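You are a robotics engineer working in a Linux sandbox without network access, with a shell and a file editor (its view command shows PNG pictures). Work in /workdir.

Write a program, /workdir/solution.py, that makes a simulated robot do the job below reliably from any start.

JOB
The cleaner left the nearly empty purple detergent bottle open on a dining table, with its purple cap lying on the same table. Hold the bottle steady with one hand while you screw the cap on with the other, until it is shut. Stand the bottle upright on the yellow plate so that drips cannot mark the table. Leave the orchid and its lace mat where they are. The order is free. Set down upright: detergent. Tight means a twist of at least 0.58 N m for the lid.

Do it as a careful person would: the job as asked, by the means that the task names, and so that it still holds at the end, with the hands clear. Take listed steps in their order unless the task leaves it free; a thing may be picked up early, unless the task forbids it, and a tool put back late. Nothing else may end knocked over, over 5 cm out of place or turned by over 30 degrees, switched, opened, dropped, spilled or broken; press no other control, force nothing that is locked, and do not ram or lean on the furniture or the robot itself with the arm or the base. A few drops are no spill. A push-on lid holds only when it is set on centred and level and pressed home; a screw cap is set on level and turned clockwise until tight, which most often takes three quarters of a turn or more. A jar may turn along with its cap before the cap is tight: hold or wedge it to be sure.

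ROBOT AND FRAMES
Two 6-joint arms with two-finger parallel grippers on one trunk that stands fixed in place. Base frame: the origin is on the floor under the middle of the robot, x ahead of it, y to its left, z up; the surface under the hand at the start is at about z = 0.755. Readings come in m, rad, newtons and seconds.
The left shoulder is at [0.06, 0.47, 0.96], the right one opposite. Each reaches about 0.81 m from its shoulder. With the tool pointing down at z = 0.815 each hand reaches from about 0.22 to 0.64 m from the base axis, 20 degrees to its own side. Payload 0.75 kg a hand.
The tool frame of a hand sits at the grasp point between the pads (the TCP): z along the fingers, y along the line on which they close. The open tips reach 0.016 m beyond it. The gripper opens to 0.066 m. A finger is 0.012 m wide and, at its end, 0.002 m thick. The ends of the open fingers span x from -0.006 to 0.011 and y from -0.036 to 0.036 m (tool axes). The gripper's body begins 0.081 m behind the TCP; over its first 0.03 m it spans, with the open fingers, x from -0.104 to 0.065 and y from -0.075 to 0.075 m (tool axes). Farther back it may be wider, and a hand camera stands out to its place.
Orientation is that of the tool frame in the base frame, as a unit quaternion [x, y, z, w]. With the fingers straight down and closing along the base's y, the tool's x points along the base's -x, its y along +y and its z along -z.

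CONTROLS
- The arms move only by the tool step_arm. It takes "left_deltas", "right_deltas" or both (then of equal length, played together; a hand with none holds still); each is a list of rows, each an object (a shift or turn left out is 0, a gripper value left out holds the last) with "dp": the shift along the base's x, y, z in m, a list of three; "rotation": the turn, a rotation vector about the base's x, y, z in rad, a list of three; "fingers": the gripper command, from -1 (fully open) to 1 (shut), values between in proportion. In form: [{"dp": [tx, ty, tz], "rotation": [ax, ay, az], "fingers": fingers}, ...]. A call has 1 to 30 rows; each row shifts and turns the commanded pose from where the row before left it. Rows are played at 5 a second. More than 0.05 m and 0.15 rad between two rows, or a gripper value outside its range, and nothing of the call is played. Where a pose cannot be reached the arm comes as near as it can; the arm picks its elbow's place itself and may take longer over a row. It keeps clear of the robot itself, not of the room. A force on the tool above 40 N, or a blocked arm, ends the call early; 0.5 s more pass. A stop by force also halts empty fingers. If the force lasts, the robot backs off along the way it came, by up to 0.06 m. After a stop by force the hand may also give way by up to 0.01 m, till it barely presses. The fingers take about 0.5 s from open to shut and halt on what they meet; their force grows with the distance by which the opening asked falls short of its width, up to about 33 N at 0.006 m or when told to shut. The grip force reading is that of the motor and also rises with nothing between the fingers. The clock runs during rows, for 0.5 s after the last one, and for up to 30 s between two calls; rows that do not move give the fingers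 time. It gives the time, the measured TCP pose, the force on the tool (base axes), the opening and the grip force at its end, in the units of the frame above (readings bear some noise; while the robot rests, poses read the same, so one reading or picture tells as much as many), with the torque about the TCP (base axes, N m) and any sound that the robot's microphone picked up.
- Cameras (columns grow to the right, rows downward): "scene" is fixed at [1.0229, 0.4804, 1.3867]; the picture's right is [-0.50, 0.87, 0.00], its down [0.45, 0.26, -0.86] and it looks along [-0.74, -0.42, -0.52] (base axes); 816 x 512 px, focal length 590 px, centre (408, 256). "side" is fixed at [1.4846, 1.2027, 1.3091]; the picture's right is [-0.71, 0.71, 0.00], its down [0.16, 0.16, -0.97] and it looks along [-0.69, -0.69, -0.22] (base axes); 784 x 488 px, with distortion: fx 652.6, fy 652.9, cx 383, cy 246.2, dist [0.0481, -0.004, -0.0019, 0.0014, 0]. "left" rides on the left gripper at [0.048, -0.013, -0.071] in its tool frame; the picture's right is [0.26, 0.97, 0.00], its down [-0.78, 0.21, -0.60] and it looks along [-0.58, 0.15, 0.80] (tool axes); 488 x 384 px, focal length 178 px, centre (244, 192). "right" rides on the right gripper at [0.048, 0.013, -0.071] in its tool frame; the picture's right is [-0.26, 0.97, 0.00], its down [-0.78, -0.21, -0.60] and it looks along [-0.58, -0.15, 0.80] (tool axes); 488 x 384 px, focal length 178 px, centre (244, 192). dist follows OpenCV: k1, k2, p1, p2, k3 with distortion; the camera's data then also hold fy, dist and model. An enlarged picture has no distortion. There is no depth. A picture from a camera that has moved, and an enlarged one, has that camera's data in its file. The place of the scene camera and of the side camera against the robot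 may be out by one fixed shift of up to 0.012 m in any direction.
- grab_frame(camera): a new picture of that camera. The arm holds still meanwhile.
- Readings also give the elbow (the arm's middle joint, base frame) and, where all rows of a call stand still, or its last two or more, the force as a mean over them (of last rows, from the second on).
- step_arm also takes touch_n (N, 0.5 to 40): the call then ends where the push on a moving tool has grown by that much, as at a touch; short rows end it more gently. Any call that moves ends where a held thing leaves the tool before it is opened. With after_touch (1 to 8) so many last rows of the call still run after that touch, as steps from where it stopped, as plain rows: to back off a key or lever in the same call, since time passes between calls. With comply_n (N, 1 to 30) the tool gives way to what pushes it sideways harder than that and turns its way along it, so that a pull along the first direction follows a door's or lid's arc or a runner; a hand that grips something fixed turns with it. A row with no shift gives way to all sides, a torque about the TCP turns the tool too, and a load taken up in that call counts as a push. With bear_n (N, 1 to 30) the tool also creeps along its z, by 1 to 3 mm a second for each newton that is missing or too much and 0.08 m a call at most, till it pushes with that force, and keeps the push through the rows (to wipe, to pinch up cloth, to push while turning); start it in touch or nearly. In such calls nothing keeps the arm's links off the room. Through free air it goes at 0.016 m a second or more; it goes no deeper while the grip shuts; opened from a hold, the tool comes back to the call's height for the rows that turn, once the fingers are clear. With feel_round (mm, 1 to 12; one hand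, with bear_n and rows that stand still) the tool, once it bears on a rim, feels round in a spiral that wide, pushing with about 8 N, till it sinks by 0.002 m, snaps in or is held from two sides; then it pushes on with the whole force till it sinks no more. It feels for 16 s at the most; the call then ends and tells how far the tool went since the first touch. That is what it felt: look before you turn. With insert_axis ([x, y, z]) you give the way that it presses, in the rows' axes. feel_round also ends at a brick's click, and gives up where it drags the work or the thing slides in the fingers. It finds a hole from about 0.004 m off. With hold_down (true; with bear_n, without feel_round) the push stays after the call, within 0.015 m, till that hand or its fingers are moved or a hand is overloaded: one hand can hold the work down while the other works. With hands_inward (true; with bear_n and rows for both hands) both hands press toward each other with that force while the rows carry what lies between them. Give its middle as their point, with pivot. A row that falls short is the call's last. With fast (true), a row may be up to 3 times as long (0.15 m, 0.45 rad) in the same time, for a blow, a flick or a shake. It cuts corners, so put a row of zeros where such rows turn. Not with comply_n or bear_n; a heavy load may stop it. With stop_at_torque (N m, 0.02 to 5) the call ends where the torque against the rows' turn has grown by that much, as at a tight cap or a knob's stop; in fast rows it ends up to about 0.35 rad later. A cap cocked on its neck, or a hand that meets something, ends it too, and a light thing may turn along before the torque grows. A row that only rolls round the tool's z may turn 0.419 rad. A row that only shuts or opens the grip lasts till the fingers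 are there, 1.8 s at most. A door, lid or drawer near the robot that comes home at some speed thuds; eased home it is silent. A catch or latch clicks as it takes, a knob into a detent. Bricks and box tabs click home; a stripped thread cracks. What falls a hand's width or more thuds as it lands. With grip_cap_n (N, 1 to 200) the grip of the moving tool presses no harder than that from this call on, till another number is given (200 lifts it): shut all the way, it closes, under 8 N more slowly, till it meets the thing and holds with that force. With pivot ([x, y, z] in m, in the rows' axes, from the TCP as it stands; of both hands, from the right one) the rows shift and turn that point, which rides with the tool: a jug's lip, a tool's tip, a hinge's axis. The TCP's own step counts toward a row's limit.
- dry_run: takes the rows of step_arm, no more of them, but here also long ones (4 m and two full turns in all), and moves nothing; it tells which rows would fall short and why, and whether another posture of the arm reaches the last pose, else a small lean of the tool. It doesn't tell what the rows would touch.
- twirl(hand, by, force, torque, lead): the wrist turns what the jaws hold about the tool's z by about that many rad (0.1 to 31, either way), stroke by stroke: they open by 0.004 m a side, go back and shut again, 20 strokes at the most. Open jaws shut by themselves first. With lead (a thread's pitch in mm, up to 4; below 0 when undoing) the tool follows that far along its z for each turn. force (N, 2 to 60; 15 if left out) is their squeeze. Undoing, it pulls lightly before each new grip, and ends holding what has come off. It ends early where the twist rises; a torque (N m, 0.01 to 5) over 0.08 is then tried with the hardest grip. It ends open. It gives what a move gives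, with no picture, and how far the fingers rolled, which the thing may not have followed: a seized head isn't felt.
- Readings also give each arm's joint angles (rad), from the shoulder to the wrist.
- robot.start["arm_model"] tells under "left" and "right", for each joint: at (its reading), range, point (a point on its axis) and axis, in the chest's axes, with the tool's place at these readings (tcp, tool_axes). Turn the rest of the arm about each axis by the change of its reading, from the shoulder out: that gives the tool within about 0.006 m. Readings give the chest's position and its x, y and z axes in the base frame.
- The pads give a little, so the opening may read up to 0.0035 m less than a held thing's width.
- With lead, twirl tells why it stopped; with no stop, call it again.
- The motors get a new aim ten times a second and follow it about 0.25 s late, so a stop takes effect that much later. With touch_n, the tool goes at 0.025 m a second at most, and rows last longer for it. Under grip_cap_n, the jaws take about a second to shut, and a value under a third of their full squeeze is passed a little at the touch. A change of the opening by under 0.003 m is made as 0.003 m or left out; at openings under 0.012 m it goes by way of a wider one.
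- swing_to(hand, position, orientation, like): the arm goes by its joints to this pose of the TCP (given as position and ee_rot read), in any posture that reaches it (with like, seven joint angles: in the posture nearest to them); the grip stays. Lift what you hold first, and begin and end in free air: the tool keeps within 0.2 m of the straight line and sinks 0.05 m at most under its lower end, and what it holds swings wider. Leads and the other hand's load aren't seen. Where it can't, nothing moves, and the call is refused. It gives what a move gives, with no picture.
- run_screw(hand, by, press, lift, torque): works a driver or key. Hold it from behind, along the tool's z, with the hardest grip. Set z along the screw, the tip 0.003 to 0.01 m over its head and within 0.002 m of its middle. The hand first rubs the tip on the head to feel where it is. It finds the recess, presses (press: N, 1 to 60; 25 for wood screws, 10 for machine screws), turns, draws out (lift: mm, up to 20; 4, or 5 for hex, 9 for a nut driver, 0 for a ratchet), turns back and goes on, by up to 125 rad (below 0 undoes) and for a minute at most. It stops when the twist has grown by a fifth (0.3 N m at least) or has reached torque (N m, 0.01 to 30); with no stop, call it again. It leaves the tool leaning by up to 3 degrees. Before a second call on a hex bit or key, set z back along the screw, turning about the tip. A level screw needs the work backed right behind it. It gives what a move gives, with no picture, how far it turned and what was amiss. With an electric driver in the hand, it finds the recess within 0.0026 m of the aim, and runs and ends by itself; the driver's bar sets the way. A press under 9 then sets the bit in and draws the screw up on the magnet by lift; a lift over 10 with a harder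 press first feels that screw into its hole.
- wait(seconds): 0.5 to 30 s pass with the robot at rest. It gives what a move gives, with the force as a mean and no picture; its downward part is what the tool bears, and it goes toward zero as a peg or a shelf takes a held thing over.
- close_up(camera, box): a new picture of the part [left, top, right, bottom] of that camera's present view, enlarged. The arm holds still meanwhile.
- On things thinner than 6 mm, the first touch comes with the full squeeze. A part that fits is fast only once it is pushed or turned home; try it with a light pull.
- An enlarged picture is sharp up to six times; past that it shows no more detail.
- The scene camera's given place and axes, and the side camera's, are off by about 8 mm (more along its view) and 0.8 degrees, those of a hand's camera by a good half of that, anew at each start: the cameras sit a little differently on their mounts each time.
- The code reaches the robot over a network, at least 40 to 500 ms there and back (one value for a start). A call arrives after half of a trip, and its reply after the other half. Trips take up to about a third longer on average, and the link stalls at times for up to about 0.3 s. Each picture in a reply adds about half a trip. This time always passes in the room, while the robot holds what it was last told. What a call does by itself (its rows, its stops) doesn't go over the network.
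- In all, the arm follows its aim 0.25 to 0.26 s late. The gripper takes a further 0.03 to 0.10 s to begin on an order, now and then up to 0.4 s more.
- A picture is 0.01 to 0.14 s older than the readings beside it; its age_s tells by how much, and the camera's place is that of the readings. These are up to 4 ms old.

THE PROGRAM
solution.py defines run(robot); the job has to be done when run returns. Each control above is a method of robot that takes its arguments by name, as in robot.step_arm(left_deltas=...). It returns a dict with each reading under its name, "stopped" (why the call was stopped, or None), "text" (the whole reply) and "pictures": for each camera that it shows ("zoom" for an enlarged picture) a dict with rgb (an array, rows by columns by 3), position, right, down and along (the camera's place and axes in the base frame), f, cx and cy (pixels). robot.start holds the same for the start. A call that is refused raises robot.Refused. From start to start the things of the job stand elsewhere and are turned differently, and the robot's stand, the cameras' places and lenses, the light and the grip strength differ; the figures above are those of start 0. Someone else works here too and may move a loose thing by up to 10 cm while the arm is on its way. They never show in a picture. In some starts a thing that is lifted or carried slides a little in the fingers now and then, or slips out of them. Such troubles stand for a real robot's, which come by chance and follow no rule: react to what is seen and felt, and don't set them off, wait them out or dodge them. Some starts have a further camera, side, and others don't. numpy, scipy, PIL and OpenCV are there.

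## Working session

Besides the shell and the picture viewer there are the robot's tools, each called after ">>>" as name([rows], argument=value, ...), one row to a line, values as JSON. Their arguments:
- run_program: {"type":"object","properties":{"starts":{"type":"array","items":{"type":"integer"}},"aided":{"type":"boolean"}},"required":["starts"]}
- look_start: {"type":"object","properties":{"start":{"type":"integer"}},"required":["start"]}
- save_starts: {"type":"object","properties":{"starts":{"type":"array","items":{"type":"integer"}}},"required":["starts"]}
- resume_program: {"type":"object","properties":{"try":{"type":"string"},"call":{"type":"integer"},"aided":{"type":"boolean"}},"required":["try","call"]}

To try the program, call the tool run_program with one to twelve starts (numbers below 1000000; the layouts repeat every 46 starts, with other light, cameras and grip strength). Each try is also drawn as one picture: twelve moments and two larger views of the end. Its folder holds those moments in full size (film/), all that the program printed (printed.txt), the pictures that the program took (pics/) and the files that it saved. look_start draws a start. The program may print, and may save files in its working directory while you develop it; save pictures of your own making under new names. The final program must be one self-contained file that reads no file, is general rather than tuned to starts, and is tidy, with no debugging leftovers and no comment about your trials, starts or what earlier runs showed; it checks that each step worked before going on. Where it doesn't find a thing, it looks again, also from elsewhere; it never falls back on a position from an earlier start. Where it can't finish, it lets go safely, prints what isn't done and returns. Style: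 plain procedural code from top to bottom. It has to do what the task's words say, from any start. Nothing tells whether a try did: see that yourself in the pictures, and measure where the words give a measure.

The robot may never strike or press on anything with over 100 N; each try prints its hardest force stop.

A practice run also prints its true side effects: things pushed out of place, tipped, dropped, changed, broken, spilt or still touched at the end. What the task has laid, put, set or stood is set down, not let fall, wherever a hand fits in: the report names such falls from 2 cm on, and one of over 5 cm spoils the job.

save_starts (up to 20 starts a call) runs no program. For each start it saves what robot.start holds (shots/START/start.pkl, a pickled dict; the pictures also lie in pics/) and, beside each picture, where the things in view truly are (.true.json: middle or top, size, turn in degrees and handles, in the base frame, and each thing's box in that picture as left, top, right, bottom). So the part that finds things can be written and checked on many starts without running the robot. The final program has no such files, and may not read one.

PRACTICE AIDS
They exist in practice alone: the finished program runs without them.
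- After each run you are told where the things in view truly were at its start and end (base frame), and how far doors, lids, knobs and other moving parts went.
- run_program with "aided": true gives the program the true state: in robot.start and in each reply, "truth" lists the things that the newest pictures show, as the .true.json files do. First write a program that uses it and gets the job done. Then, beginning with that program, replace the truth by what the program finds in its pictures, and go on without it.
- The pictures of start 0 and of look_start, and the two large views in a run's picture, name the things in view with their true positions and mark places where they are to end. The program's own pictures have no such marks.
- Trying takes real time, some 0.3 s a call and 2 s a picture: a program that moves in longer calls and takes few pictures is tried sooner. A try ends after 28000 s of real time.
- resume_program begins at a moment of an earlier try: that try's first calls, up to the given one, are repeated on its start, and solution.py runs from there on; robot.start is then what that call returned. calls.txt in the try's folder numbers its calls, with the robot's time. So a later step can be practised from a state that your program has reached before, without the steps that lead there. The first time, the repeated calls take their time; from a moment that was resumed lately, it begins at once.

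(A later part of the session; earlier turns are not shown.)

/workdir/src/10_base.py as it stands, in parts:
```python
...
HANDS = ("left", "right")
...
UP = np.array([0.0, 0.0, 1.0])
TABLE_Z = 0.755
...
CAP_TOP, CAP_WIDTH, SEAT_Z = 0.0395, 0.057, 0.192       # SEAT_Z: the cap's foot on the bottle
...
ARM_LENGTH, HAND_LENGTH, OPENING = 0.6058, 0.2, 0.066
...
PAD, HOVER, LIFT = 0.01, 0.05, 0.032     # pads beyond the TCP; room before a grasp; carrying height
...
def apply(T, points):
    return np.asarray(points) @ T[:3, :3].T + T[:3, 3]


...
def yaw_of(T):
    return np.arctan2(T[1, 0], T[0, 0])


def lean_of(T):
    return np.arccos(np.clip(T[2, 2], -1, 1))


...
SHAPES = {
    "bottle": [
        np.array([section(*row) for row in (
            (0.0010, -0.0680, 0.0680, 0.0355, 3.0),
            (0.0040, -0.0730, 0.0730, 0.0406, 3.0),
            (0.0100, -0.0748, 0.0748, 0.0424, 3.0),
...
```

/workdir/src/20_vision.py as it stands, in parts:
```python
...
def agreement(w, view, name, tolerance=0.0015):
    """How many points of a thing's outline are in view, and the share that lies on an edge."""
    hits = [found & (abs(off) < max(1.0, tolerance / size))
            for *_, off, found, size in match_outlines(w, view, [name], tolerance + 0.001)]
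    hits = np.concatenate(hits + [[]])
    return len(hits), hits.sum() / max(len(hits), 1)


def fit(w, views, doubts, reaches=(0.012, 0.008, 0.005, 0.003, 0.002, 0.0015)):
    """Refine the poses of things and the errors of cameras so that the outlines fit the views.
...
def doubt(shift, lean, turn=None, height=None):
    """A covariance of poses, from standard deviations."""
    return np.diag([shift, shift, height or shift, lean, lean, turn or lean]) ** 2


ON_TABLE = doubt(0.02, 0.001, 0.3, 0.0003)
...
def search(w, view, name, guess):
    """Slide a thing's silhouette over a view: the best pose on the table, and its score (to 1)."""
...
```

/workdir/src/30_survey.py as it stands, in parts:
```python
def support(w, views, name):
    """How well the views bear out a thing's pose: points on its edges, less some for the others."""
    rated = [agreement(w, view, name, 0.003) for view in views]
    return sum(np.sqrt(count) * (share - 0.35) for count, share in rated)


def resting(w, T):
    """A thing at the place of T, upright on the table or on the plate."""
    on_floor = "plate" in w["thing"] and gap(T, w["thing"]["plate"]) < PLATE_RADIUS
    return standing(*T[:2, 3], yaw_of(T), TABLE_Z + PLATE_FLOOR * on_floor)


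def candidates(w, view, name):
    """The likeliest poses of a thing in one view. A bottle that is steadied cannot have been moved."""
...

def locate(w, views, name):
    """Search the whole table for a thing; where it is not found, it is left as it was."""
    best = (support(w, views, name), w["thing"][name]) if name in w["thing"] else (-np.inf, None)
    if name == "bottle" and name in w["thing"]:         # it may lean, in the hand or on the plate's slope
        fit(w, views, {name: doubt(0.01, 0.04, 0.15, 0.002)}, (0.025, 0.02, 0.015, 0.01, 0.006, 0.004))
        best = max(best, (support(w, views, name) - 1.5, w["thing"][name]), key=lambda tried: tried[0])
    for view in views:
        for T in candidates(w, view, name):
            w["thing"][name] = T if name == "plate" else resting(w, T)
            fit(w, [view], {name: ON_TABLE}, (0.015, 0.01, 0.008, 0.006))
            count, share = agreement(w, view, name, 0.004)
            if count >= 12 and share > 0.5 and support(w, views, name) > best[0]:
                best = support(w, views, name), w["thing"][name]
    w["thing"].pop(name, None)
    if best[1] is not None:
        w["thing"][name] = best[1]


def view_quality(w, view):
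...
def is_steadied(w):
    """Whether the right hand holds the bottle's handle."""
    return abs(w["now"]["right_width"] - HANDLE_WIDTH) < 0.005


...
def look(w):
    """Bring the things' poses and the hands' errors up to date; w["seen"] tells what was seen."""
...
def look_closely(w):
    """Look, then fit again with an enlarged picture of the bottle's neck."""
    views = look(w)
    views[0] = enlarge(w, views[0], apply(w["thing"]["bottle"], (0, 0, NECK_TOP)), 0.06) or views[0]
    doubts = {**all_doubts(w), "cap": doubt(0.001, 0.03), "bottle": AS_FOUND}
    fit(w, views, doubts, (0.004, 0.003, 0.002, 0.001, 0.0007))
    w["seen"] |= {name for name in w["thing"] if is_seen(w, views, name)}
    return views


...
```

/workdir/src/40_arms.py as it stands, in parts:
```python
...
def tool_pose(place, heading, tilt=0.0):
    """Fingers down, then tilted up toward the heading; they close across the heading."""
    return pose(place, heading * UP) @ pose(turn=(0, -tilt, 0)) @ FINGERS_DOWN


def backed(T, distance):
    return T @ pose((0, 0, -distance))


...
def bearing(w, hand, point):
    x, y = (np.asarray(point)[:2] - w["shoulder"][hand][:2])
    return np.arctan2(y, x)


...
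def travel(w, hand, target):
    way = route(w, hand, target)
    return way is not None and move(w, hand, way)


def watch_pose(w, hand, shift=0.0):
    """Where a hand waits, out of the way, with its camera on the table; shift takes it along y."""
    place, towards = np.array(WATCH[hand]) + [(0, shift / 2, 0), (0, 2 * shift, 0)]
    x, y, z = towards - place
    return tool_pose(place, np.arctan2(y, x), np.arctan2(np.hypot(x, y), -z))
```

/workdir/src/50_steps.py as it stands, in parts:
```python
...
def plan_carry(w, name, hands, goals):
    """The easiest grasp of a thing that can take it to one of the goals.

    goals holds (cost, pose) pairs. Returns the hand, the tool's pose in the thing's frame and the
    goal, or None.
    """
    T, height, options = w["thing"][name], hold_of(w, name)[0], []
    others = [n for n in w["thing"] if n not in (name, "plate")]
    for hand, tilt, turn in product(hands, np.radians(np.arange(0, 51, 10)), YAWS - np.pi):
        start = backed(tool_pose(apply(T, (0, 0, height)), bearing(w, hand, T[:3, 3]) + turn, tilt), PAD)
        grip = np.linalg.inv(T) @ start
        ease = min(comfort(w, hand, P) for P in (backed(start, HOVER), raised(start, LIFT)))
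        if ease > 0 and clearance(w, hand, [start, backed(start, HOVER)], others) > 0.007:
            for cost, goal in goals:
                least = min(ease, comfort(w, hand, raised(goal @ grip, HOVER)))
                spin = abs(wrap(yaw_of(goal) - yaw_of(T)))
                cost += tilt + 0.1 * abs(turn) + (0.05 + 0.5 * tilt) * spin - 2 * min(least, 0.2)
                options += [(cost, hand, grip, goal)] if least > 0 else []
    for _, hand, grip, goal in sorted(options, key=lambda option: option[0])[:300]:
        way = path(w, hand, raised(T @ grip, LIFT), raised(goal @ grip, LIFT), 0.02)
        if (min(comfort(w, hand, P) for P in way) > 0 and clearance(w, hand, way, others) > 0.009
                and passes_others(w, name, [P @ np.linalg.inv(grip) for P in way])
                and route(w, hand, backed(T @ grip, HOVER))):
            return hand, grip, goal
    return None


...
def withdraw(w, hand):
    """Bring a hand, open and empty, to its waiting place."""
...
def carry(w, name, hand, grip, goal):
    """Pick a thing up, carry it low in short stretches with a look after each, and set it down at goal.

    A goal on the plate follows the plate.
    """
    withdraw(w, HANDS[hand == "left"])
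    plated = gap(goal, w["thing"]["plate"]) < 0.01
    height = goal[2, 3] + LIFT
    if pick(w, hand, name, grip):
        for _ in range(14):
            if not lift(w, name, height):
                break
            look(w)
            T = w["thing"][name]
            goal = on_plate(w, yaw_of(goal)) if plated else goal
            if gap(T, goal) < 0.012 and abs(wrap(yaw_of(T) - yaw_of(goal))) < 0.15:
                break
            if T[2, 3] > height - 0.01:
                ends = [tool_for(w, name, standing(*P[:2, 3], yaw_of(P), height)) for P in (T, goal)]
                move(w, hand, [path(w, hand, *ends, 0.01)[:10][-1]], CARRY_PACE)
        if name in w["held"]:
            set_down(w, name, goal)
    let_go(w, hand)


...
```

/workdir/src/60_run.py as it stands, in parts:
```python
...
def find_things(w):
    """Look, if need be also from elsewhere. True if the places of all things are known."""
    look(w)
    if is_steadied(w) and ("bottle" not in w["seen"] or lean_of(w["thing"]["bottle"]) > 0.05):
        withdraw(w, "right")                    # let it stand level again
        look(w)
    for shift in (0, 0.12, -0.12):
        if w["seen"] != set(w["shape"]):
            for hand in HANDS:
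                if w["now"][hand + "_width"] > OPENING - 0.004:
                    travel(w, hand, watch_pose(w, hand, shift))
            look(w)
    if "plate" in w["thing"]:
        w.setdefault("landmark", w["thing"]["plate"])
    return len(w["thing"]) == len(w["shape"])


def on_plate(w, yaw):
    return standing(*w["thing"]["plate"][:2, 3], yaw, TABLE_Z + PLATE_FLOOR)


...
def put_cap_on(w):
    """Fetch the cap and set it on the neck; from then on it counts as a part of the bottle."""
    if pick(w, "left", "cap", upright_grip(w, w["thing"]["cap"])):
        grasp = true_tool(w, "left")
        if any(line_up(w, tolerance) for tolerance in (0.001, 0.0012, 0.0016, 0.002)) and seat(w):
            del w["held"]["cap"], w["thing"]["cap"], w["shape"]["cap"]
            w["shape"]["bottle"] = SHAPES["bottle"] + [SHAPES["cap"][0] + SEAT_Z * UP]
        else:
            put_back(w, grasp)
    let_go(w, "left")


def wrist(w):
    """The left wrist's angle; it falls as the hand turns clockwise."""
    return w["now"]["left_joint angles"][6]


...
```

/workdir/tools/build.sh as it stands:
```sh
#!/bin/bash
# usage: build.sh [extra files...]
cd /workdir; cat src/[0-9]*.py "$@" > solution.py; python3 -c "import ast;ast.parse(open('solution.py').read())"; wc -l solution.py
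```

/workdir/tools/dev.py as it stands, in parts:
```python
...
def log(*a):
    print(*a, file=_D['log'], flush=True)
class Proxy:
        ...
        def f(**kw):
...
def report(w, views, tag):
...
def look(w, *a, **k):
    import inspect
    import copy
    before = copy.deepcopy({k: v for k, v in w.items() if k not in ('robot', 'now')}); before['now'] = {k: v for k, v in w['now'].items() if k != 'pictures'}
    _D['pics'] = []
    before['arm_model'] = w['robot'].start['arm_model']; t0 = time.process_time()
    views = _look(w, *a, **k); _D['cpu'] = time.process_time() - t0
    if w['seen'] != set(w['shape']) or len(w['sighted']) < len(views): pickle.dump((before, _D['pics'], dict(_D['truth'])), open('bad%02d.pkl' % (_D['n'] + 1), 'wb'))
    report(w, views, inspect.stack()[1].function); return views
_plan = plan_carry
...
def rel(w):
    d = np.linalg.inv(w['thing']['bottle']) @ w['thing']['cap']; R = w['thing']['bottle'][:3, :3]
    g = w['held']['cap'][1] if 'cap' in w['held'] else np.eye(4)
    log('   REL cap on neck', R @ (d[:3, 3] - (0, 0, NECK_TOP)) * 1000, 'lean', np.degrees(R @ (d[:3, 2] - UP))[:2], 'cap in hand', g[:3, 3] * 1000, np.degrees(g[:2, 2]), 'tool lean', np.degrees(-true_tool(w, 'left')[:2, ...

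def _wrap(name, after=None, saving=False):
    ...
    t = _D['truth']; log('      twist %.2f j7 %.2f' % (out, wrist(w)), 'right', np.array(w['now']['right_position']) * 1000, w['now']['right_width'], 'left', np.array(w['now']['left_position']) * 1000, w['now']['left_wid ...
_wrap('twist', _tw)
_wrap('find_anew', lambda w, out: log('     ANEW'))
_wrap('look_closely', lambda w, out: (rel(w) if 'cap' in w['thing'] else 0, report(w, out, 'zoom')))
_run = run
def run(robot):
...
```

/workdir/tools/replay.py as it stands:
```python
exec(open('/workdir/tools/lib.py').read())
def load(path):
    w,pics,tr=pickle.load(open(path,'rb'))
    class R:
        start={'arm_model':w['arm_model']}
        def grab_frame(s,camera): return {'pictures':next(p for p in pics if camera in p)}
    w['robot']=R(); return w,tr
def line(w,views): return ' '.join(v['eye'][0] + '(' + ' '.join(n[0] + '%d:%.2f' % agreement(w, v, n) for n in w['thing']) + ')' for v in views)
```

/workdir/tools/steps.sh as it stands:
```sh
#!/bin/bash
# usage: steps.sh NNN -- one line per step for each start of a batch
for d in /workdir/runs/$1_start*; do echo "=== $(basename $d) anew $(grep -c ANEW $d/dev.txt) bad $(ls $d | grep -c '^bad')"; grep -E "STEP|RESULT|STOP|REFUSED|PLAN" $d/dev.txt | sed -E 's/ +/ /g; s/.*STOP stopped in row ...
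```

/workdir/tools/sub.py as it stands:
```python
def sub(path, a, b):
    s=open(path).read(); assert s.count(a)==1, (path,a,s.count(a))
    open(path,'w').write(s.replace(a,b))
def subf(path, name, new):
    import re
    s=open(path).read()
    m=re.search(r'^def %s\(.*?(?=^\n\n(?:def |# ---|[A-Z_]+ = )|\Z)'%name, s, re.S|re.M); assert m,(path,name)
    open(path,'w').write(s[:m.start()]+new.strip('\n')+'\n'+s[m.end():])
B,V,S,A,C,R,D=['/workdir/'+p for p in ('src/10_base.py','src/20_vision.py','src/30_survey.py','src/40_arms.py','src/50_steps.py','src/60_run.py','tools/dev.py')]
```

```bash
cd /workdir && awk '/STEP put_cap_on/{f=1} f' runs/022_start46/dev.txt | grep -E "REL|RESULT line|step_arm|STEP" | sed -E "s/ +/ /g; s/'//g; s/ M \[.*//; s/step_arm left //; s/ t [0-9.]+//; s/cap in hand.*//; s/REL cap on neck/      REL/" | sed -n '8,62p' | cut -c1-130; awk '/STEP stand_on_plate/{f=1} f' runs/022_start47/dev.txt | grep -E "LOOK|bottle \[|STEP" | sed -E "s/ +/ /g; s/'//g; s/seen .* held/held/" | sed -n '22,32p' | cut -c1-130
```

```text
 #160 8 [ -1.1 -1. -30. ] p [483.8 267.9 790.4] z [0.6 1.6] F [0.2 0.1 4.5]
 #161 2 [0 0 0] {grip_cap_n: 200} [1.0] p [484.1 268.2 790.2] z [0.7 1.7] F [-0.4 1.1 7.6]
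 #162 23 [ 0. 0. 259.] p [ 486.1 267.2 1030.5] z [-1.4 2.7] F [-2.9 0.9 -9. ]
 #163 3 [-1.6 2.2 19.2] p [ 486.1 267.5 1046.5] z [0.4 2. ] F [ 1.3 -1.2 -7.3]
 #164 26 [ -70.6 -188.8 6.8] p [ 421.2 103.7 1070.3] z [1.5 4. ] F [-4.9 4. -0.9]
       REL [40.7 18.9 56.9] lean [-2.4 -2.5] 
 #168 11 [-14.2 -24.2 -23.1] p [ 409.9 77. 1034.2] z [-1.2 3.2] F [ 10.2 -10.8 2.4]
 #169 6 [-20. 7.2 -5.1] p [ 390.2 85.2 1024.8] z [-1.4 1.8] F [ 20.3 -23.8 8.4]
 #170 3 [-4.5 0.3 -2.9] p [ 383.9 84.5 1022.1] z [-0.6 1.1] F [ 18.3 -21.9 7.5]
       REL [-0.3 -1.9 8.1] lean [ 0.7 -0.3] 
 #174 2 [ 0.5 1.9 -3. ] p [ 382.8 86.4 1018.7] z [-0. 0.7] F [ 18. -21.4 6.7]
       REL [-1.3 -0.5 4.2] lean [0.5 0.2] 
 RESULT line_up False
 #178 4 [ 0. 0. 31.7] p [ 382.7 87.5 1070.1] z [ 1.4 -1. ] F [-17.9 19.1 -12.2]
 #179 5 [ 34.2 -9.5 -15.7] p [ 416.4 78.6 1052.2] z [0.6 0.8] F [-8. 7.5 -3. ]
       REL [34.9 -7.7 37.7] lean [-1.6 -0.6] 
 #183 5 [-14.8 3. -9.1] p [ 405.9 81.2 1023.8] z [-2.3 2.1] F [ 23.2 -26.1 8.7]
       REL [21.7 -4.2 9.9] lean [ 1.9 -2. ] 
 #187 6 [-21.1 4.9 -2.7] p [ 384.2 85.5 1023.8] z [-0.3 0. ] F [ 18.1 -21.3 6.9]
       REL [-0.1 -1.5 9.5] lean [0.5 0.4] 
 #191 2 [ 1.1 0.9 -3. ] p [ 383.8 85.9 1020.2] z [0.1 0.4] F [ 18.2 -20.8 7.5]
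       REL [-0.6 -1.4 5.5] lean [0.6 0.1] 
 RESULT line_up False
 #195 4 [-0. -0. 30.] p [ 382.4 87.4 1066.6] z [ 1.3 -1.1] F [-14.4 17.5 -11.1]
 #196 5 [ 34.9 -8.8 -12. ] p [ 414.7 76.9 1056.1] z [0.9 0.3] F [-2.9 2.6 1.3]
       REL [33.3 -9.8 41.6] lean [-1.6 -0. ] 
 #200 4 [ -9.8 3.8 -10.1] p [ 408.3 80.2 1024.7] z [-2.1 2.2] F [ 16.6 -18.4 5.3]
       REL [24.2 -5.1 11.2] lean [ 2. -1.9] 
 #204 6 [-22.9 5.5 -2.7] p [ 386.9 85.6 1025.9] z [0. 0.] F [ 18.8 -20.9 7.1]
 #205 2 [-0.5 -0.2 -3. ] p [ 386.6 85.3 1025. ] z [0. 0.] F [ 11.5 -12.1 1.8]
 #206 2 [-0.7 0.3 -3. ] p [ 385.9 86.8 1019.2] z [-0.2 0.3] F [ 17.4 -17.3 5.2]
       REL [1.9 0. 5.1] lean [1.2 0.3] 
 RESULT line_up False
 #210 4 [ 0. 0. 30.6] p [ 383.5 88.6 1067.5] z [ 1.2 -0.9] F [-16.3 19.7 -12.3]
 #211 5 [ 32.9 -10.9 -13.4] p [ 413.2 76.2 1055.1] z [1. 0.5] F [-13.6 14.6 -6.7]
       REL [ 31.4 -10.1 40.1] lean [-1.6 -0.2] 
 #215 4 [-9.4 4.5 -9.8] p [ 408. 78.3 1025.2] z [-2. 1.9] F [ 22.4 -25.8 9.7]
       REL [23.8 -7.1 11.4] lean [ 2. -1.6] 
 #219 6 [-22.5 7.3 -2.7] p [ 385.9 87.7 1025.3] z [0.1 0.3] F [ 19.7 -21.5 7.4]
 #220 2 [ 0. -2.2 -3. ] p [ 385.5 86.8 1025.3] z [0.3 0.1] F [-1.7 2.6 -6. ]
 #221 2 [ 0.4 -1.3 -3. ] p [ 385. 85.3 1025.2] z [0.5 0. ] F [ 13.2 -14.7 7.1]
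 #222 2 [ 0.9 0.2 -3. ] p [ 384.5 85.4 1026.7] z [ 0.4 -0.1] F [-10.2 11.1 -8.4]
 #223 2 [ 2.2 -0.1 -3.1] p [ 386.2 86.2 1030. ] z [ 0.5 -0.3] F [-15.6 17. -8.8]
 #224 3 [ 2. -1.3 -4. ] p [ 387.6 84.7 1027.1] z [0. 0.3] F [-17. 18.9 -9.1]
 #225 2 [-0.8 0.6 -3.2] p [ 388.3 85.2 1021.3] z [-0. 0.5] F [ 1.6 -1.1 1.5]
       REL [ 4.7 -1.3 6.5] lean [ 1.2 -0. ] 
 #229 3 [-5.3 1.3 -2.5] p [ 386. 86.2 1014.2] z [0.7 1. ] F [ 16.9 -18.9 11.8]
       REL [ 2.6 -0.1 -0.2] lean [0.6 0. ] 
 RESULT line_up False
 #233 4 [ 0. 0. 25.9] p [ 384.3 87.1 1043.1] z [1.2 0.4] F [-14.2 16.5 -9.3]
 #234 30 [ 96.3 180.3 -57.9] p [478.5 264.8 974.3] z [-1.5 1.9] F [18.4 -9.4 2.1]
 #235 15 [ 0. 0. -162.1] p [479.4 267. 831.9] z [0.5 0.8] F [ 2.2 -1. 5.3]
 #236 7 [ -0.2 0.7 -21.7] p [479. 268.1 809.1] z [0.6 1.5] F [3.3 0.3 6.2]
 #237 3 [ 0. -0.3 -4.7] p [477.2 268.8 801.2] z [-0. 1.8] F [-13.1 7. 3.6]
 #238 8 [0 0 0] {bear_n: 2, insert_axis: [0, 0, -1]} p [477.7 268.6 792.6] z [-0.2 1.8] F [-8. 4.4 5.7]
LOOK 56 carry held [bottle] s(b87:0.75 p179:0.99) l(b310:0.98 p174:1.00) r(b67:0.88 p55:0.98)
 GRIP bottle [ -1.8 2. 234.9] [ 0.1 -0.5 -57.3]
 bottle [422.8 227.9 787.4] yaw -107 lean 2.4
LOOK 57 carry held [bottle] s(b75:0.89 p155:0.99) l(b321:0.97 p141:0.99) r(b36:0.89 p82:1.00)
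 GRIP bottle [ -1.9 2. 235.3] [ 0.3 -0.4 -57.3]
 bottle [457.5 305.5 796.7] yaw -105 lean 0.7
LOOK 58 carry held [bottle] s(b68:0.90 p137:0.99) l(b315:0.95 p147:1.00) r(b31:0.90 p83:1.00)
 GRIP bottle [ -2. 1.9 235.3] [ 0.3 -0.3 -57.3]
 bottle [471.6 341.6 795.3] yaw -105 lean 0.5
LOOK 59 find_things held [] s(p146:1.00 b108:0.84) l(p162:0.99 b352:0.98) r(p83:1.00 b41:0.80)
 bottle [483.4 361.5 759.9] yaw -103 lean 3.5
```

```bash
cd /workdir && cat > tools/seats.py <<'E'
import re,sys,glob,numpy as np
np.set_printoptions(precision=1,suppress=True)
rows=[];fails=[]
for d in sorted(sum((glob.glob(f'/workdir/runs/{n}_start*') for n in sys.argv[1:]),[])):
    L=open(d+'/dev.txt').read().split('\n'); rel=None; on=False
    for l in L:
        m=re.search(r'REL cap on neck \[(.*?)\] lean \[(.*?)\]',l)
        if m: rel=np.array((m.group(1)+' '+m.group(2)).split(),float)
        if 'line_up False' in l and rel is not None: fails.append(rel)
        if 'line_up True' in l: on=True; r=rel; zs=[]
        if on and 'bear_n' in l: zs.append(float(re.search(r' p \[(.*?)\]',l).group(1).split()[2]))
        if 'RESULT seat' in l: on=False; rows.append((np.hypot(*r[:2]),d.split('/')[-1],r,len(zs),np.diff(zs),l.split()[-1],rel))
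for r in sorted(rows,key=lambda r:r[0]): print('%.1f'%r[0],r[1],r[2],'n',r[3],r[4] if r[3]>1 else '',r[5],r[6] if r[5]=='False' else '')
print(np.sort([np.hypot(*f[:2]) for f in fails]))
E
python3 tools/seats.py 017 018 022 | sed -E 's/ +/ /g'
```

```text
0.1 022_start58 [-0.1 -0.1 4.5 0.4 0.3] n 1 True 
0.2 022_start52 [-0.1 -0.2 4.4 -0.2 0.2] n 1 True 
0.3 017_start10 [ 0.2 -0.2 5.7 -0.1 0.2] n 3 [-1.3 0.2] False [ 3.1 -0. 0.2 -1.6 1.3]
0.3 018_start9 [ 0. 0.3 3.8 -0.1 0.2] n 3 [-32.2 -1.2] True 
0.3 018_start50 [ 0.3 0.1 4.7 -0.1 -0.1] n 1 True 
0.4 017_start14 [-0.1 -0.4 4.9 -0.2 -0.4] n 3 [-7.9 -0.5] False [ 0.8 0.3 -7.7 -2.7 4.4]
0.4 017_start8 [-0.4 0.2 5.9 -0.2 0. ] n 1 True 
0.5 022_start49 [ 0.5 0. 4.4 -0.3 0.1] n 1 True 
0.5 017_start14 [ 0.5 -0.1 3.4 0.1 -0.2] n 1 True 
0.5 022_start48 [-0.5 -0.2 3.2 0.2 -0. ] n 1 True 
0.6 017_start11 [-0.4 -0.4 4.9 -0.2 0.2] n 2 [-5.4] True 
0.6 017_start4 [-0.3 -0.5 3.8 0.8 0. ] n 1 True 
0.6 018_start56 [ 0.3 0.5 3.3 0. -0.4] n 1 True 
0.6 022_start53 [-0. -0.6 4.6 0.9 0.2] n 1 True 
0.6 017_start16 [ 0.6 0.1 5.3 -0.1 -0.1] n 1 True 
0.6 018_start19 [-0.6 0.1 3.4 0.2 -0.4] n 1 True 
0.6 022_start46 [-0.1 0.6 4.2 -0.1 0.5] n 1 True 
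0.7 018_start18 [-0.6 -0.3 4. 0.4 -0. ] n 2 [-34.3] True 
0.7 022_start59 [0.3 0.6 5.1 0.6 0.1] n 1 True 
0.7 022_start54 [-0.7 -0.1 2.9 0.1 -0.2] n 1 True 
0.8 017_start17 [-0.6 0.5 3.7 0.2 -0.3] n 1 True 
0.8 017_start10 [ 0.1 -0.8 5.7 0.1 0. ] n 2 [-35.6] True 
0.8 022_start57 [0.8 0.1 5.1 0.2 0.3] n 2 [-33.] True 
0.9 022_start47 [-0.3 0.8 4.8 -0.4 -0.3] n 2 [-6.2] True 
0.9 017_start12 [-0. -0.9 5.9 0.2 -0.2] n 1 True 
0.9 017_start13 [-0.7 -0.6 5. 0. -0.4] n 2 [-34.5] True 
0.9 022_start55 [-0.9 0.2 3.7 0.2 0. ] n 1 True 
0.9 017_start7 [-0.5 0.8 3.5 0.2 0.3] n 1 True 
1.0 017_start10 [-0.3 -1. 4.8 0.2 0.3] n 3 [-22.8 -1.2] False [ 0.1 -0.2 -23.4 -2.3 -0.1]
1.1 017_start15 [ 0.6 -0.9 5.1 -0.2 0. ] n 2 [-1.5] True 
1.1 022_start49 [ 0.8 -0.8 1.7 0.2 -0.4] n 4 [-1.5 0. 0.2] False [ 8.2 7.7 0.9 -2.8 -0.3]
1.2 022_start51 [ 1.2 -0.1 -1. 0.3 -0.3] n 2 [-33.7] True 
1.3 022_start51 [-0.8 1. 5. 0.2 -0.3] n 4 [-0.6 -0.3 -0.1] False [-0. 4.8 0.7 -0.6 -0.5]
2.0 018_start2 [ 1.7 -1. 1.3 0.4 -0.7] n 4 [-13.4 -9.4 -10.3] True 
[ 0.5 1. 1. 1.1 1.1 1.2 1.3 1.3 1.3 1.4 1.4 1.4
 1.5 1.7 1.8 1.9 1.9 1.9 1.9 2.1 2.1 2.2 2.4 2.4
 2.6 2.6 3.2 3.9 4. 5.2 6.4 13.2 17.7 136.9 171.7]
```

```bash
cd /workdir && cat > solution.py <<'E'
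import numpy as np
from scipy.spatial.transform import Rotation
def show(robot,t,r):
    g=robot.grab_frame(camera='scene')
    print(t,r['left_position'],r['left_width'],r['left_grip_force'],[(x['name'][:3],x['centre'],x['tilt'],x['yaw']) for x in g.get('truth') or [] if x['name'][:3] in('lau','lid')])
def run(robot):
    for k in range(2): r=robot.step_arm(left_deltas=[{}]*8,bear_n=2,insert_axis=[0,0,-1])
    show(robot,'down',r)
    show(robot,'soft',robot.step_arm(left_deltas=[{'fingers':1},{},{},{}],grip_cap_n=4))
    for o in (.059,.062,.066): show(robot,'open',robot.step_arm(left_deltas=[{'fingers':1-2*o/.066},{}]))
    y=np.array([.77,.64,0])
    show(robot,'side',robot.step_arm(left_deltas=[{'dp':list(y*.002)}]*2+[{}]))
    for k in range(4): show(robot,'up',robot.step_arm(left_deltas=[{'dp':[0,0,.005]}]*2+[{}]))
E
```

```text
(no output)
```

>>> resume_program(try="018_start18", call=288, aided=true)

```text
start 18: the program ran to its end; ended at 301 s after 21 calls; force stops 0; side effects: none; picture: runs/023_start18/film.png
truly, at the start (base frame, m): laundry detergent middle [0.466, -0.078, 0.869], turned -145.0 degrees; waffle plate middle [0.481, 0.269, 0.762], turned -135.0 degrees; lid middle [0.516, 0.092, 0.775], turned -135.0 degrees
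truly, at the end (base frame, m): laundry detergent middle [0.49, 0.28, 0.874], turned -103.0 degrees; waffle plate middle [0.481, 0.269, 0.762], turned -135.0 degrees; lid middle [0.486, 0.278, 0.972], turned 29.0 degrees; artificial orchid middle [0.725, -0.023, 0.913], turned -105.0 degrees
down [0.4791, 0.2723, 0.9934] 0.0556 32.5 [('lau', [0.479, 0.271, 0.873], 1, -105.0), ('lid', [0.478, 0.272, 0.971], 1, 27.0)]
soft [0.4794, 0.2725, 0.9935] 0.0563 5.0 [('lau', [0.479, 0.271, 0.873], 1, -105.0), ('lid', [0.478, 0.272, 0.971], 1, 27.0)]
open [0.4794, 0.2727, 0.9936] 0.0592 0.1 [('lau', [0.482, 0.272, 0.873], 1, -102.0), ('lid', [0.481, 0.272, 0.971], 1, 30.0)]
open [0.4793, 0.2726, 0.9937] 0.0623 0.0 [('lau', [0.483, 0.273, 0.873], 1, -102.0), ('lid', [0.482, 0.273, 0.971], 1, 30.0)]
open [0.4795, 0.2729, 0.9938] 0.0661 0.1 [('lau', [0.484, 0.275, 0.873], 1, -102.0), ('lid', [0.483, 0.274, 0.971], 1, 30.0)]
side [0.4803, 0.2745, 0.9939] 0.0661 0.0 [('lau', [0.486, 0.276, 0.873], 1, -102.0), ('lid', [0.484, 0.276, 0.971], 1, 30.0)]
up [0.4817, 0.2762, 1.0032] 0.0661 0.0 [('lau', [0.489, 0.28, 0.875], 3, -103.0), ('lid', [0.485, 0.278, 0.972], 3, 29.0)]
up [0.4811, 0.2765, 1.0108] 0.0661 0.2 [('lau', [0.49, 0.28, 0.874], 3, -103.0), ('lid', [0.486, 0.278, 0.972], 3, 29.0)]
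up [0.4825, 0.2757, 1.0248] 0.0661 0.1 [('lau', [0.49, 0.28, 0.874], 3, -103.0), ('lid', [0.486, 0.278, 0.972], 3, 29.0)]
up [0.4823, 0.2757, 1.0347] 0.0661 0.1 [('lau', [0.49, 0.28, 0.874], 3, -103.0), ('lid', [0.486, 0.278, 0.972], 3, 29.0)]
```

```bash
cd /workdir && for d in runs/022_start* runs/018_start*; do echo -n "$(basename $d) "; grep -A4 "^LOOK 1 " $d/dev.txt | grep -E "bottle \[|cap \[|plate \[" | sed -E 's/ +/ /g; s/ lean.*//; s/\.[0-9]//g; s/ 75.\]/]/' | tr '\n' ' '; echo; done; ls runs/022_start46 | grep -v "look\|bad\|pkl"; tail -3 runs/022_start46/printed.txt
```

```text
022_start46  bottle [454 -50] yaw 31  cap [510 87] yaw 4  plate [477 264] yaw -1 
022_start47  bottle [426. 58] yaw -82  cap [511 165] yaw 1  plate [474 341] yaw -1 
022_start48  bottle [490. -41] yaw 160  cap [548 124.] yaw -10  plate [513 300 755. ] yaw -1 
022_start49  bottle [385. 57] yaw 162  cap [476 133] yaw -3  plate [439 309 755. ] yaw 2 
022_start51  bottle [476 -86] yaw 62  cap [581 159] yaw 8  plate [545 335] yaw -3 
022_start52  bottle [415 -47] yaw -68  cap [511 89] yaw -6  plate [476 265] yaw -1 
022_start53  bottle [462 -25.] yaw -6  cap [587 163] yaw -5  plate [551 339] yaw 0 
022_start54  bottle [412. 9] yaw 69  cap [513 152] yaw 3  plate [478 329] yaw 0 
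022_start55  bottle [387 -18] yaw -178  cap [516 161] yaw -7  plate [481 337] yaw -3 
022_start57  bottle [457 -29] yaw 147  cap [587 162] yaw 17  plate [552 338.] yaw 1 
022_start58  bottle [465 13] yaw -23  cap [510 167] yaw 0  plate [474 343 755. ] yaw 0 
022_start59  bottle [453 -26] yaw 69  cap [584 157] yaw 10  plate [551 334] yaw 2 
018_start18  bottle [462 -81] yaw -145  cap [511 89] yaw -0  plate [477. 265] yaw -3 
018_start19  bottle [500 -75] yaw -139  cap [547 127] yaw -17  plate [510 303] yaw 0 
018_start2  bottle [488 -40] yaw 161  cap [547 124] yaw -6  plate [513 300] yaw -4 
018_start50  bottle [507 -54] yaw -119  cap [557 125] yaw 6  plate [522 302.] yaw 0 
018_start56  bottle [435 -22] yaw -132  cap [518. 90] yaw -9  plate [482 267] yaw -2 
018_start9  bottle [394. -17.] yaw -179  cap [523 162] yaw -2  plate [488 339] yaw 2 
calls.txt
dev.txt
film
film.png
pics
printed.txt
solution.py
The cap is tight.
The bottle stands on the plate.
```

```bash
cd /workdir && cat > /tmp/e.py <<'E'
exec(open('/workdir/tools/sub.py').read())
subf(S,'locate','''def locate(w, views, name):
    """Search the whole table for a thing; where it is not found, it is left as it was."""
    tried = [(support(w, views, name), w["thing"][name])] if name in w["thing"] else []
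    for view in views:
        for T in candidates(w, view, name):
            w["thing"][name] = T if name == "plate" else resting(w, T)
            fit(w, [view], {name: ON_TABLE}, (0.015, 0.01, 0.008, 0.006))
            count, share = agreement(w, view, name, 0.004)
            if count >= 12 and share > (0.3 if name == "bottle" else 0.5):
                tried.append((support(w, views, name), w["thing"][name]))
    if name == "bottle":                        # it may lean, in the hand or on the plate's rim
        for _, w["thing"][name] in tried[:1] + sorted(tried[1:], key=lambda found: -found[0])[:3]:
            fit(w, views, {name: doubt(0.01, 0.05, 0.15, 0.003)}, (0.025, 0.02, 0.015, 0.01, 0.006, 0.004))
            tried.append((support(w, views, name) - 1.5, w["thing"][name]))
    w["thing"].pop(name, None)
    if tried:
        w["thing"][name] = max(tried, key=lambda found: found[0])[1]
''')
sub(C,'''        start = backed(tool_pose(apply(T, (0, 0, height)), bearing(w, hand, T[:3, 3]) + turn, tilt), PAD)
        grip = np.linalg.inv(T) @ start
''','''        grip = backed(tool_pose(height * UP, bearing(w, hand, T[:3, 3]) + turn - yaw_of(T), tilt), PAD)
        start = T @ grip
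''')
sub(C,'''            goal = on_plate(w, yaw_of(goal)) if plated else goal
''','''            if T[2, 3] < TABLE_Z + 0.012:       # it has slid down between the fingers: take it anew
                goal, plated = resting(w, T), False
            goal = on_plate(w, yaw_of(goal)) if plated else goal
''')
sub(R,'''(0.001, 0.0012, 0.0016, 0.002)''','''(0.001, 0.001, 0.0012, 0.0012, 0.0016, 0.002)''')
sub(R,'''def wrist(w):''','''def check_cap(w, views):
    """If the bottle looks bare after all, count the cap as a thing of its own again."""
    bare = dict(w, shape={**w["shape"], "bottle": SHAPES["bottle"]})
    if support(bare, views, "bottle") > support(w, views, "bottle") + 1:
        print("The cap has come off the neck.")
        w.update(shape=dict(SHAPES), turned=0.0, tight=False)


def wrist(w):''')
sub(R,'''    look(w)
    if is_steadied(w) and ("bottle" not''','''    views = look(w)
    if "cap" not in w["shape"] and "bottle" in w["thing"]:
        check_cap(w, views)
    if is_steadied(w) and ("bottle" not''')
sub(D,"""_wrap('twist', _tw)""","""_wrap('twist', _tw)
_cc = check_cap
def check_cap(w, views):
    log('  CAPCHECK %.1f' % (support(w, views, 'bottle') - support(dict(w, shape={**w['shape'], 'bottle': SHAPES['bottle']}), views, 'bottle'))); _cc(w, views)""")
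E
python3 /tmp/e.py; sed -n '/^def locate/,/^def view_quality/p' src/30_survey.py | head -5; cat > /tmp/a.py <<'E'
exec(open('/workdir/tools/replay.py').read())
for p in ['runs/018_start18/bad53.pkl','runs/017_start17/bad52.pkl','runs/016_start4/bad53.pkl']:
  for lose in (0,1):
    w,tr=load(p)
    if lose: del w['thing']['bottle']; w['now']['right_width']=.066; 
    try: t=time.time(); v=look(w)
    except StopIteration: continue
    b=w['thing']['bottle']; bare=dict(w, shape={**w["shape"], "bottle": SHAPES["bottle"]})
    print(p,w['seen'],line(w,v),b[:3,3]*1000,np.degrees([yaw_of(b),lean_of(b)]),'%.1f'%(support(w,v,'bottle')-support(bare,v,'bottle')),'%.1fs'%(time.time()-t))
# a bare bottle that is thought to be capped
for p in ['runs/017_start18/bad79.pkl','runs/017_start18/bad70.pkl','runs/017_start18/bad131.pkl']:
    w,tr=load(p); w['thing'].pop('cap',None); w['shape'].pop('cap'); w['held']={}; w['shape']['bottle']=SHAPES["bottle"] + [SHAPES["cap"][0] + SEAT_Z * UP]
    v=look(w); bare=dict(w, shape={**w["shape"], "bottle": SHAPES["bottle"]}); print(p,line(w,v),'%.1f'%(support(w,v,'bottle')-support(bare,v,'bottle')))
E
python3 /tmp/a.py
```

```text
def locate(w, views, name):
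    """Search the whole table for a thing; where it is not found, it is left as it was."""
    tried = [(support(w, views, name), w["thing"][name])] if name in w["thing"] else []
    for view in views:
        for T in candidates(w, view, name):
runs/018_start18/bad53.pkl {'bottle', 'plate'} s(p205:0.99 b241:0.82) l(p156:0.99 b373:0.98) r(p93:0.99 b87:0.78) [490.6 279.5 760.7] [-103.4    2.9] 8.3 1.5s
runs/018_start18/bad53.pkl {'bottle', 'plate'} s(p204:1.00 b246:0.78) l(p156:0.99 b373:0.98) r(p93:0.99 b87:0.79) [490.6 279.6 760.6] [-103.3    2.8] 8.2 1.5s
runs/017_start17/bad52.pkl {'bottle', 'plate'} s(p293:0.91 b184:0.81) l(p81:1.00 b352:0.93) [433.1 116.8 757.2] [-108.     5.5] 8.6 0.6s
runs/016_start4/bad53.pkl {'bottle', 'plate'} s(p236:1.00 b180:0.71) l(p58:1.00 b319:0.82) [427.2 107.5 757.3] [-143.5    3.4] 4.1 0.7s
runs/017_start18/bad79.pkl s(p264:1.00 b141:0.34) l(p91:1.00 b106:0.63) -1.3
runs/017_start18/bad70.pkl s(p266:1.00 b110:0.47) l(p212:1.00 b219:0.40) 1.2
runs/017_start18/bad131.pkl s(p265:1.00 b251:0.48) l(p159:1.00 b275:0.56) r(p72:1.00 b137:0.74) -8.9
```

```bash
cd /workdir && cat > /tmp/e.py <<'E'
exec(open('/workdir/tools/sub.py').read())
sub(S,'''        for _, w["thing"][name] in tried[:1] + sorted(tried[1:], key=lambda found: -found[0])[:3]:
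''','''        for _, T in tried[:1] + sorted(tried[1:], key=lambda found: -found[0])[:3]:
            w["thing"][name] = T
''')
s=open(R).read(); a=s.index('def check_cap'); b=s.index('def wrist('); open(R,'w').write(s[:a]+s[b:])
subf(R,'find_things','''def check_cap(w):
    """Look. If a bottle that should be capped is bare and the cap lies about, count it as loose again."""
    views, bare = look(w), dict(w, shape=dict(SHAPES))
    if "bottle" in w["thing"] and "cap" not in w["shape"]:
        if support(bare, views, "bottle") > support(w, views, "bottle"):
            locate(bare, views, "cap")
        if "cap" in w["thing"]:
            print("The cap has come off the neck.")
            w.update(shape=bare["shape"], turned=0.0, tight=False)


def find_things(w):
    """Look, if need be also from elsewhere. True if the places of all things are known."""
    check_cap(w)
    if is_steadied(w) and ("bottle" not in w["seen"] or lean_of(w["thing"]["bottle"]) > 0.05):
        withdraw(w, "right")                    # let it stand level again
        check_cap(w)
    for shift in (0, 0.12, -0.12):
        if w["seen"] != set(w["shape"]):
            for hand in HANDS:
                if w["now"][hand + "_width"] > OPENING - 0.004:
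                    travel(w, hand, watch_pose(w, hand, shift))
            check_cap(w)
    if "plate" in w["thing"]:
        w.setdefault("landmark", w["thing"]["plate"])
    return len(w["thing"]) == len(w["shape"])
''')
s=open(D).read(); a=s.index('_cc = check_cap'); b=s.index("_wrap('find_anew'"); s=s[:a]+s[b:]
s=s.replace("""    report(w, views, inspect.stack()[1].function); return views""","""    if 'cap' not in w['shape'] and 'bottle' in w['thing'] and inspect.stack()[1].function == 'check_cap': log('  CAPCHECK %.1f' % (support(w, views, 'bottle') - support(dict(w, shape=dict(SHAPES)), views, 'bottle')))
    report(w, views, inspect.stack()[1].function); return views""")
open(D,'w').write(s)
E
python3 /tmp/e.py; tools/build.sh tools/dev.py
```

```text
1510 solution.py
```

>>> run_program(starts=[60,61,62,63,64,65,92,93,94,95,96,97], aided=false)

```text
start 60: the program ran to its end; ended at 586 s after 429 calls; force stops 0; side effects: none; picture: runs/024_start60/film.png
truly, at the start (base frame, m): laundry detergent middle [0.378, 0.006, 0.869], turned -26.0 degrees; waffle plate middle [0.481, 0.34, 0.762], turned -135.0 degrees; lid middle [0.516, 0.163, 0.775], turned -135.0 degrees
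truly, at the end (base frame, m): laundry detergent middle [0.48, 0.339, 0.873], turned -104.0 degrees; waffle plate middle [0.48, 0.34, 0.762], turned -135.0 degrees; lid middle [0.48, 0.339, 0.97], turned 29.0 degrees
The cap is tight.
The bottle stands on the plate.

start 61: the program ran to its end; ended at 518 s after 484 calls; force stops 0; side effects: none; picture: runs/024_start61/film.png
truly, at the start (base frame, m): laundry detergent middle [0.453, -0.081, 0.869], turned -83.0 degrees; waffle plate middle [0.516, 0.304, 0.762], turned -135.0 degrees; lid middle [0.552, 0.127, 0.775], turned -135.0 degrees
truly, at the end (base frame, m): laundry detergent middle [0.515, 0.305, 0.873], turned -105.0 degrees; waffle plate middle [0.515, 0.305, 0.762], turned -135.0 degrees; lid middle [0.515, 0.305, 0.97], turned 31.0 degrees
The cap is tight.
The bottle stands on the plate.

start 62: the program ran to its end; ended at 509 s after 417 calls; force stops 0; side effects: none; picture: runs/024_start62/film.png
truly, at the start (base frame, m): laundry detergent middle [0.429, -0.006, 0.869], turned 92.0 degrees; waffle plate middle [0.481, 0.269, 0.762], turned -135.0 degrees; lid middle [0.516, 0.092, 0.775], turned -135.0 degrees
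truly, at the end (base frame, m): laundry detergent middle [0.482, 0.268, 0.873], turned -104.0 degrees; waffle plate middle [0.479, 0.269, 0.762], turned -135.0 degrees; lid middle [0.482, 0.268, 0.97], turned 29.0 degrees
The cap is tight.
The bottle stands on the plate.

start 63: the program ran to its end; ended at 500 s after 390 calls; force stops 0; side effects: none; picture: runs/024_start63/film.png
truly, at the start (base frame, m): laundry detergent middle [0.426, 0.021, 0.869], turned -19.0 degrees; waffle plate middle [0.516, 0.304, 0.762], turned -135.0 degrees; lid middle [0.552, 0.127, 0.775], turned -135.0 degrees
truly, at the end (base frame, m): laundry detergent middle [0.53, 0.335, 0.873], turned -106.0 degrees; waffle plate middle [0.532, 0.336, 0.762], turned -143.0 degrees; lid middle [0.53, 0.335, 0.97], turned 7.0 degrees
The cap is tight.
The bottle stands on the plate.

start 64: the program ran to its end; ended at 587 s after 382 calls; force stops 0; side effects: none; picture: runs/024_start64/film.png
truly, at the start (base frame, m): laundry detergent middle [0.466, -0.078, 0.869], turned -145.0 degrees; waffle plate middle [0.481, 0.269, 0.762], turned -135.0 degrees; lid middle [0.516, 0.092, 0.775], turned -135.0 degrees
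truly, at the end (base frame, m): laundry detergent middle [0.483, 0.268, 0.873], turned -105.0 degrees; waffle plate middle [0.48, 0.269, 0.762], turned -135.0 degrees; lid middle [0.483, 0.268, 0.97], turned 0.0 degrees
The cap is tight.
The bottle stands on the plate.

start 65: the program ran to its end; ended at 330 s after 349 calls; force stops 0; side effects: none; picture: runs/024_start65/film.png
truly, at the start (base frame, m): laundry detergent middle [0.503, -0.076, 0.869], turned -138.0 degrees; waffle plate middle [0.516, 0.304, 0.762], turned -135.0 degrees; lid middle [0.552, 0.127, 0.775], turned -135.0 degrees
truly, at the end (base frame, m): laundry detergent middle [0.517, 0.305, 0.873], turned -105.0 degrees; waffle plate middle [0.515, 0.304, 0.762], turned -135.0 degrees; lid middle [0.517, 0.305, 0.97], turned 22.0 degrees
The cap is tight.
The bottle stands on the plate.

start 92: the program ran to its end; ended at 625 s after 593 calls; force stops 0; side effects: none; picture: runs/024_start92/film.png
truly, at the start (base frame, m): laundry detergent middle [0.461, -0.048, 0.869], turned 32.0 degrees; waffle plate middle [0.481, 0.269, 0.762], turned -135.0 degrees; lid middle [0.516, 0.092, 0.775], turned -135.0 degrees
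truly, at the end (base frame, m): laundry detergent middle [0.481, 0.271, 0.873], turned -89.0 degrees; waffle plate middle [0.477, 0.27, 0.762], turned -135.0 degrees; lid middle [0.481, 0.271, 0.97], turned 22.0 degrees
The cap is tight.
The bottle stands on the plate.

start 93: the program ran to its end; ended at 395 s after 308 calls; force stops 0; side effects: none; picture: runs/024_start93/film.png
truly, at the start (base frame, m): laundry detergent middle [0.429, 0.056, 0.869], turned -82.0 degrees; waffle plate middle [0.481, 0.339, 0.762], turned -135.0 degrees
truly, at the end (base frame, m): laundry detergent middle [0.477, 0.34, 0.873], turned -104.0 degrees; waffle plate middle [0.475, 0.341, 0.762], turned -135.0 degrees; lid middle [0.477, 0.34, 0.97], turned 9.0 degrees
The cap is tight.
The bottle stands on the plate.

start 94: the program ran to its end; ended at 328 s after 315 calls; force stops 0; side effects: none; picture: runs/024_start94/film.png
truly, at the start (base frame, m): laundry detergent middle [0.493, -0.039, 0.869], turned 162.0 degrees; waffle plate middle [0.516, 0.304, 0.762], turned -135.0 degrees; lid middle [0.552, 0.127, 0.775], turned -135.0 degrees
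truly, at the end (base frame, m): laundry detergent middle [0.516, 0.305, 0.873], turned -104.0 degrees; waffle plate middle [0.515, 0.305, 0.762], turned -135.0 degrees; lid middle [0.516, 0.305, 0.97], turned 20.0 degrees
The cap is tight.
The bottle stands on the plate.

start 95: the program ran to its end; ended at 418 s after 458 calls; force stops 0; side effects: none; picture: runs/024_start95/film.png
truly, at the start (base frame, m): laundry detergent middle [0.388, 0.053, 0.869], turned 162.0 degrees; waffle plate middle [0.445, 0.304, 0.762], turned -135.0 degrees; lid middle [0.481, 0.127, 0.775], turned -135.0 degrees
truly, at the end (base frame, m): laundry detergent middle [0.449, 0.303, 0.873], turned -105.0 degrees; waffle plate middle [0.444, 0.304, 0.762], turned -135.0 degrees; lid middle [0.449, 0.303, 0.97], turned 27.0 degrees
The cap is tight.
The bottle stands on the plate.

start 96: the program ran to its end; ended at 300 s after 310 calls; force stops 0; side effects: none; picture: runs/024_start96/film.png
truly, at the start (base frame, m): laundry detergent middle [0.502, -0.052, 0.869], turned -119.0 degrees; waffle plate middle [0.516, 0.304, 0.762], turned -135.0 degrees; lid middle [0.552, 0.127, 0.775], turned -135.0 degrees
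truly, at the end (base frame, m): laundry detergent middle [0.519, 0.303, 0.873], turned -105.0 degrees; waffle plate middle [0.516, 0.304, 0.762], turned -135.0 degrees; lid middle [0.519, 0.303, 0.97], turned 18.0 degrees
The cap is tight.
The bottle stands on the plate.

start 97: the program ran to its end; ended at 448 s after 426 calls; force stops 0; side effects: none; picture: runs/024_start97/film.png
truly, at the start (base frame, m): laundry detergent middle [0.48, -0.083, 0.869], turned 61.0 degrees; waffle plate middle [0.552, 0.339, 0.762], turned -135.0 degrees; lid middle [0.587, 0.163, 0.775], turned -135.0 degrees
truly, at the end (base frame, m): laundry detergent middle [0.55, 0.34, 0.873], turned -105.0 degrees; waffle plate middle [0.551, 0.34, 0.762], turned -135.0 degrees; lid middle [0.55, 0.34, 0.97], turned 9.0 degrees
The cap is tight.
The bottle stands on the plate.
```

```bash
cd /workdir && tools/steps.sh 024 | sed -E 's/torque grew by the amount//g; s/it sank and bears again,/sank/g; s/line_up False/lF/g; s/line_up True/lT/g' && python3 tools/jumps.py 024 | grep -E "@" | cut -c1-260; grep -h CAPCHECK runs/024*/dev.txt | awk '{print $2}' | sort -n | head -8 | tr '\n' ' '
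```

```text
=== 024_start60 anew 7 bad 0
@stage_cap left 0 -35 .. @bring_bottle left 10 -56 .. @bring_bottle left 10 -56 .. @hold_bottle .. @put_cap_on .. lF lF lF lF lF lT seat True @screw_cap .. ! 19  tighten True @stand_on_plate left 1 -45 .. 
=== 024_start61 anew 3 bad 0
@stage_cap left 10 -35 .. @bring_bottle left 40 -54 .. @hold_bottle .. @put_cap_on .. lF lF lT seat False @put_cap_on .. lF lF lT ! 15 sank seat True @screw_cap .. ! 18  tighten True @stand_on_plate left 1 -44 .. 
=== 024_start62 anew 7 bad 0
@stage_cap left 30 -70 .. @bring_bottle left 20 -98 .. @hold_bottle .. @put_cap_on .. lT ! 15 sank seat False @put_cap_on .. lF lT ! 15 sank seat True @screw_cap .. ! 18  tighten True @stand_on_plate left 0 -51 .. 
=== 024_start63 anew 11 bad 2
@stage_cap left 10 -35 .. @bring_bottle left 20 -51 .. @hold_bottle .. @put_cap_on .. lT seat True @screw_cap .. @screw_cap .. ! 3  tighten True @stand_on_plate left 0 -44 .. @stand_on_plate left 2 -17 .. 
=== 024_start64 anew 9 bad 0
@stage_cap left 10 -40 .. @bring_bottle right 40 29 .. @hold_bottle .. @put_cap_on .. lF lT seat True @screw_cap .. @screw_cap .. ! 3  tighten True @stand_on_plate left 1 -48 .. 
=== 024_start65 anew 4 bad 0
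@stage_cap left 10 -36 .. @bring_bottle left 50 -51 .. @hold_bottle .. @put_cap_on .. lF lF lT seat True @screw_cap .. tighten True @stand_on_plate left 1 -43 .. 
=== 024_start92 anew 8 bad 0
@stage_cap left 10 -25 .. @bring_bottle left 30 -37 .. @hold_bottle .. @put_cap_on .. lF lT ! 15 sank seat False @put_cap_on .. lT ! 15 sank seat False @put_cap_on .. lF lF lF lF lT ! 15 sank seat True @screw_cap .. ! 18  tighten True @stand_on_plate left 1 -50 .. 
=== 024_start93 anew 10 bad 0
@stage_cap left 20 -124 .. @bring_bottle left 10 -48 .. @hold_bottle .. @put_cap_on .. lT seat True @screw_cap .. ! 19  tighten True @stand_on_plate left 0 -47 .. 
=== 024_start94 anew 3 bad 0
@stage_cap left 10 -35 .. @bring_bottle left 40 -50 .. @hold_bottle .. @put_cap_on .. lT seat True @screw_cap .. ! 19  tighten True @stand_on_plate left 0 -44 .. 
=== 024_start95 anew 6 bad 1
@stage_cap left 30 -99 .. @bring_bottle left 0 -52 .. @hold_bottle .. @put_cap_on .. lF lF lF lT seat True @screw_cap .. ! 19  tighten True @stand_on_plate left 1 -49 .. 
=== 024_start96 anew 3 bad 0
@stage_cap left 10 -35 .. @bring_bottle left 40 -50 .. @hold_bottle .. @put_cap_on .. lT seat True @screw_cap .. ! 19  tighten True @stand_on_plate left 0 -44 .. 
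=== 024_start97 anew 11 bad 2
@stage_cap left 10 -31 .. @bring_bottle left 50 -54 .. @bring_bottle left 0 -40 .. @hold_bottle .. @put_cap_on .. lT ! 15 sank seat True @screw_cap .. @screw_cap .. ! 4  tighten True @stand_on_plate left 0 -39 .. 
      slides cap@8:[ 1. -0.  3. -1. -0.]
      slides cap@8:[ 2.  0.  3. -2. -0.]
024_start63 plate@63:[17. 31. -1.] | cap z in hand (30.7, 31.2)
      slides bottle@63:[ 3.  0.  9.  1. -1.]
      slides cap@127:[-1.  1. -4. -0. -0.]
6.2 6.3 6.5 6.6 7.0 7.1 7.3 7.4 
```

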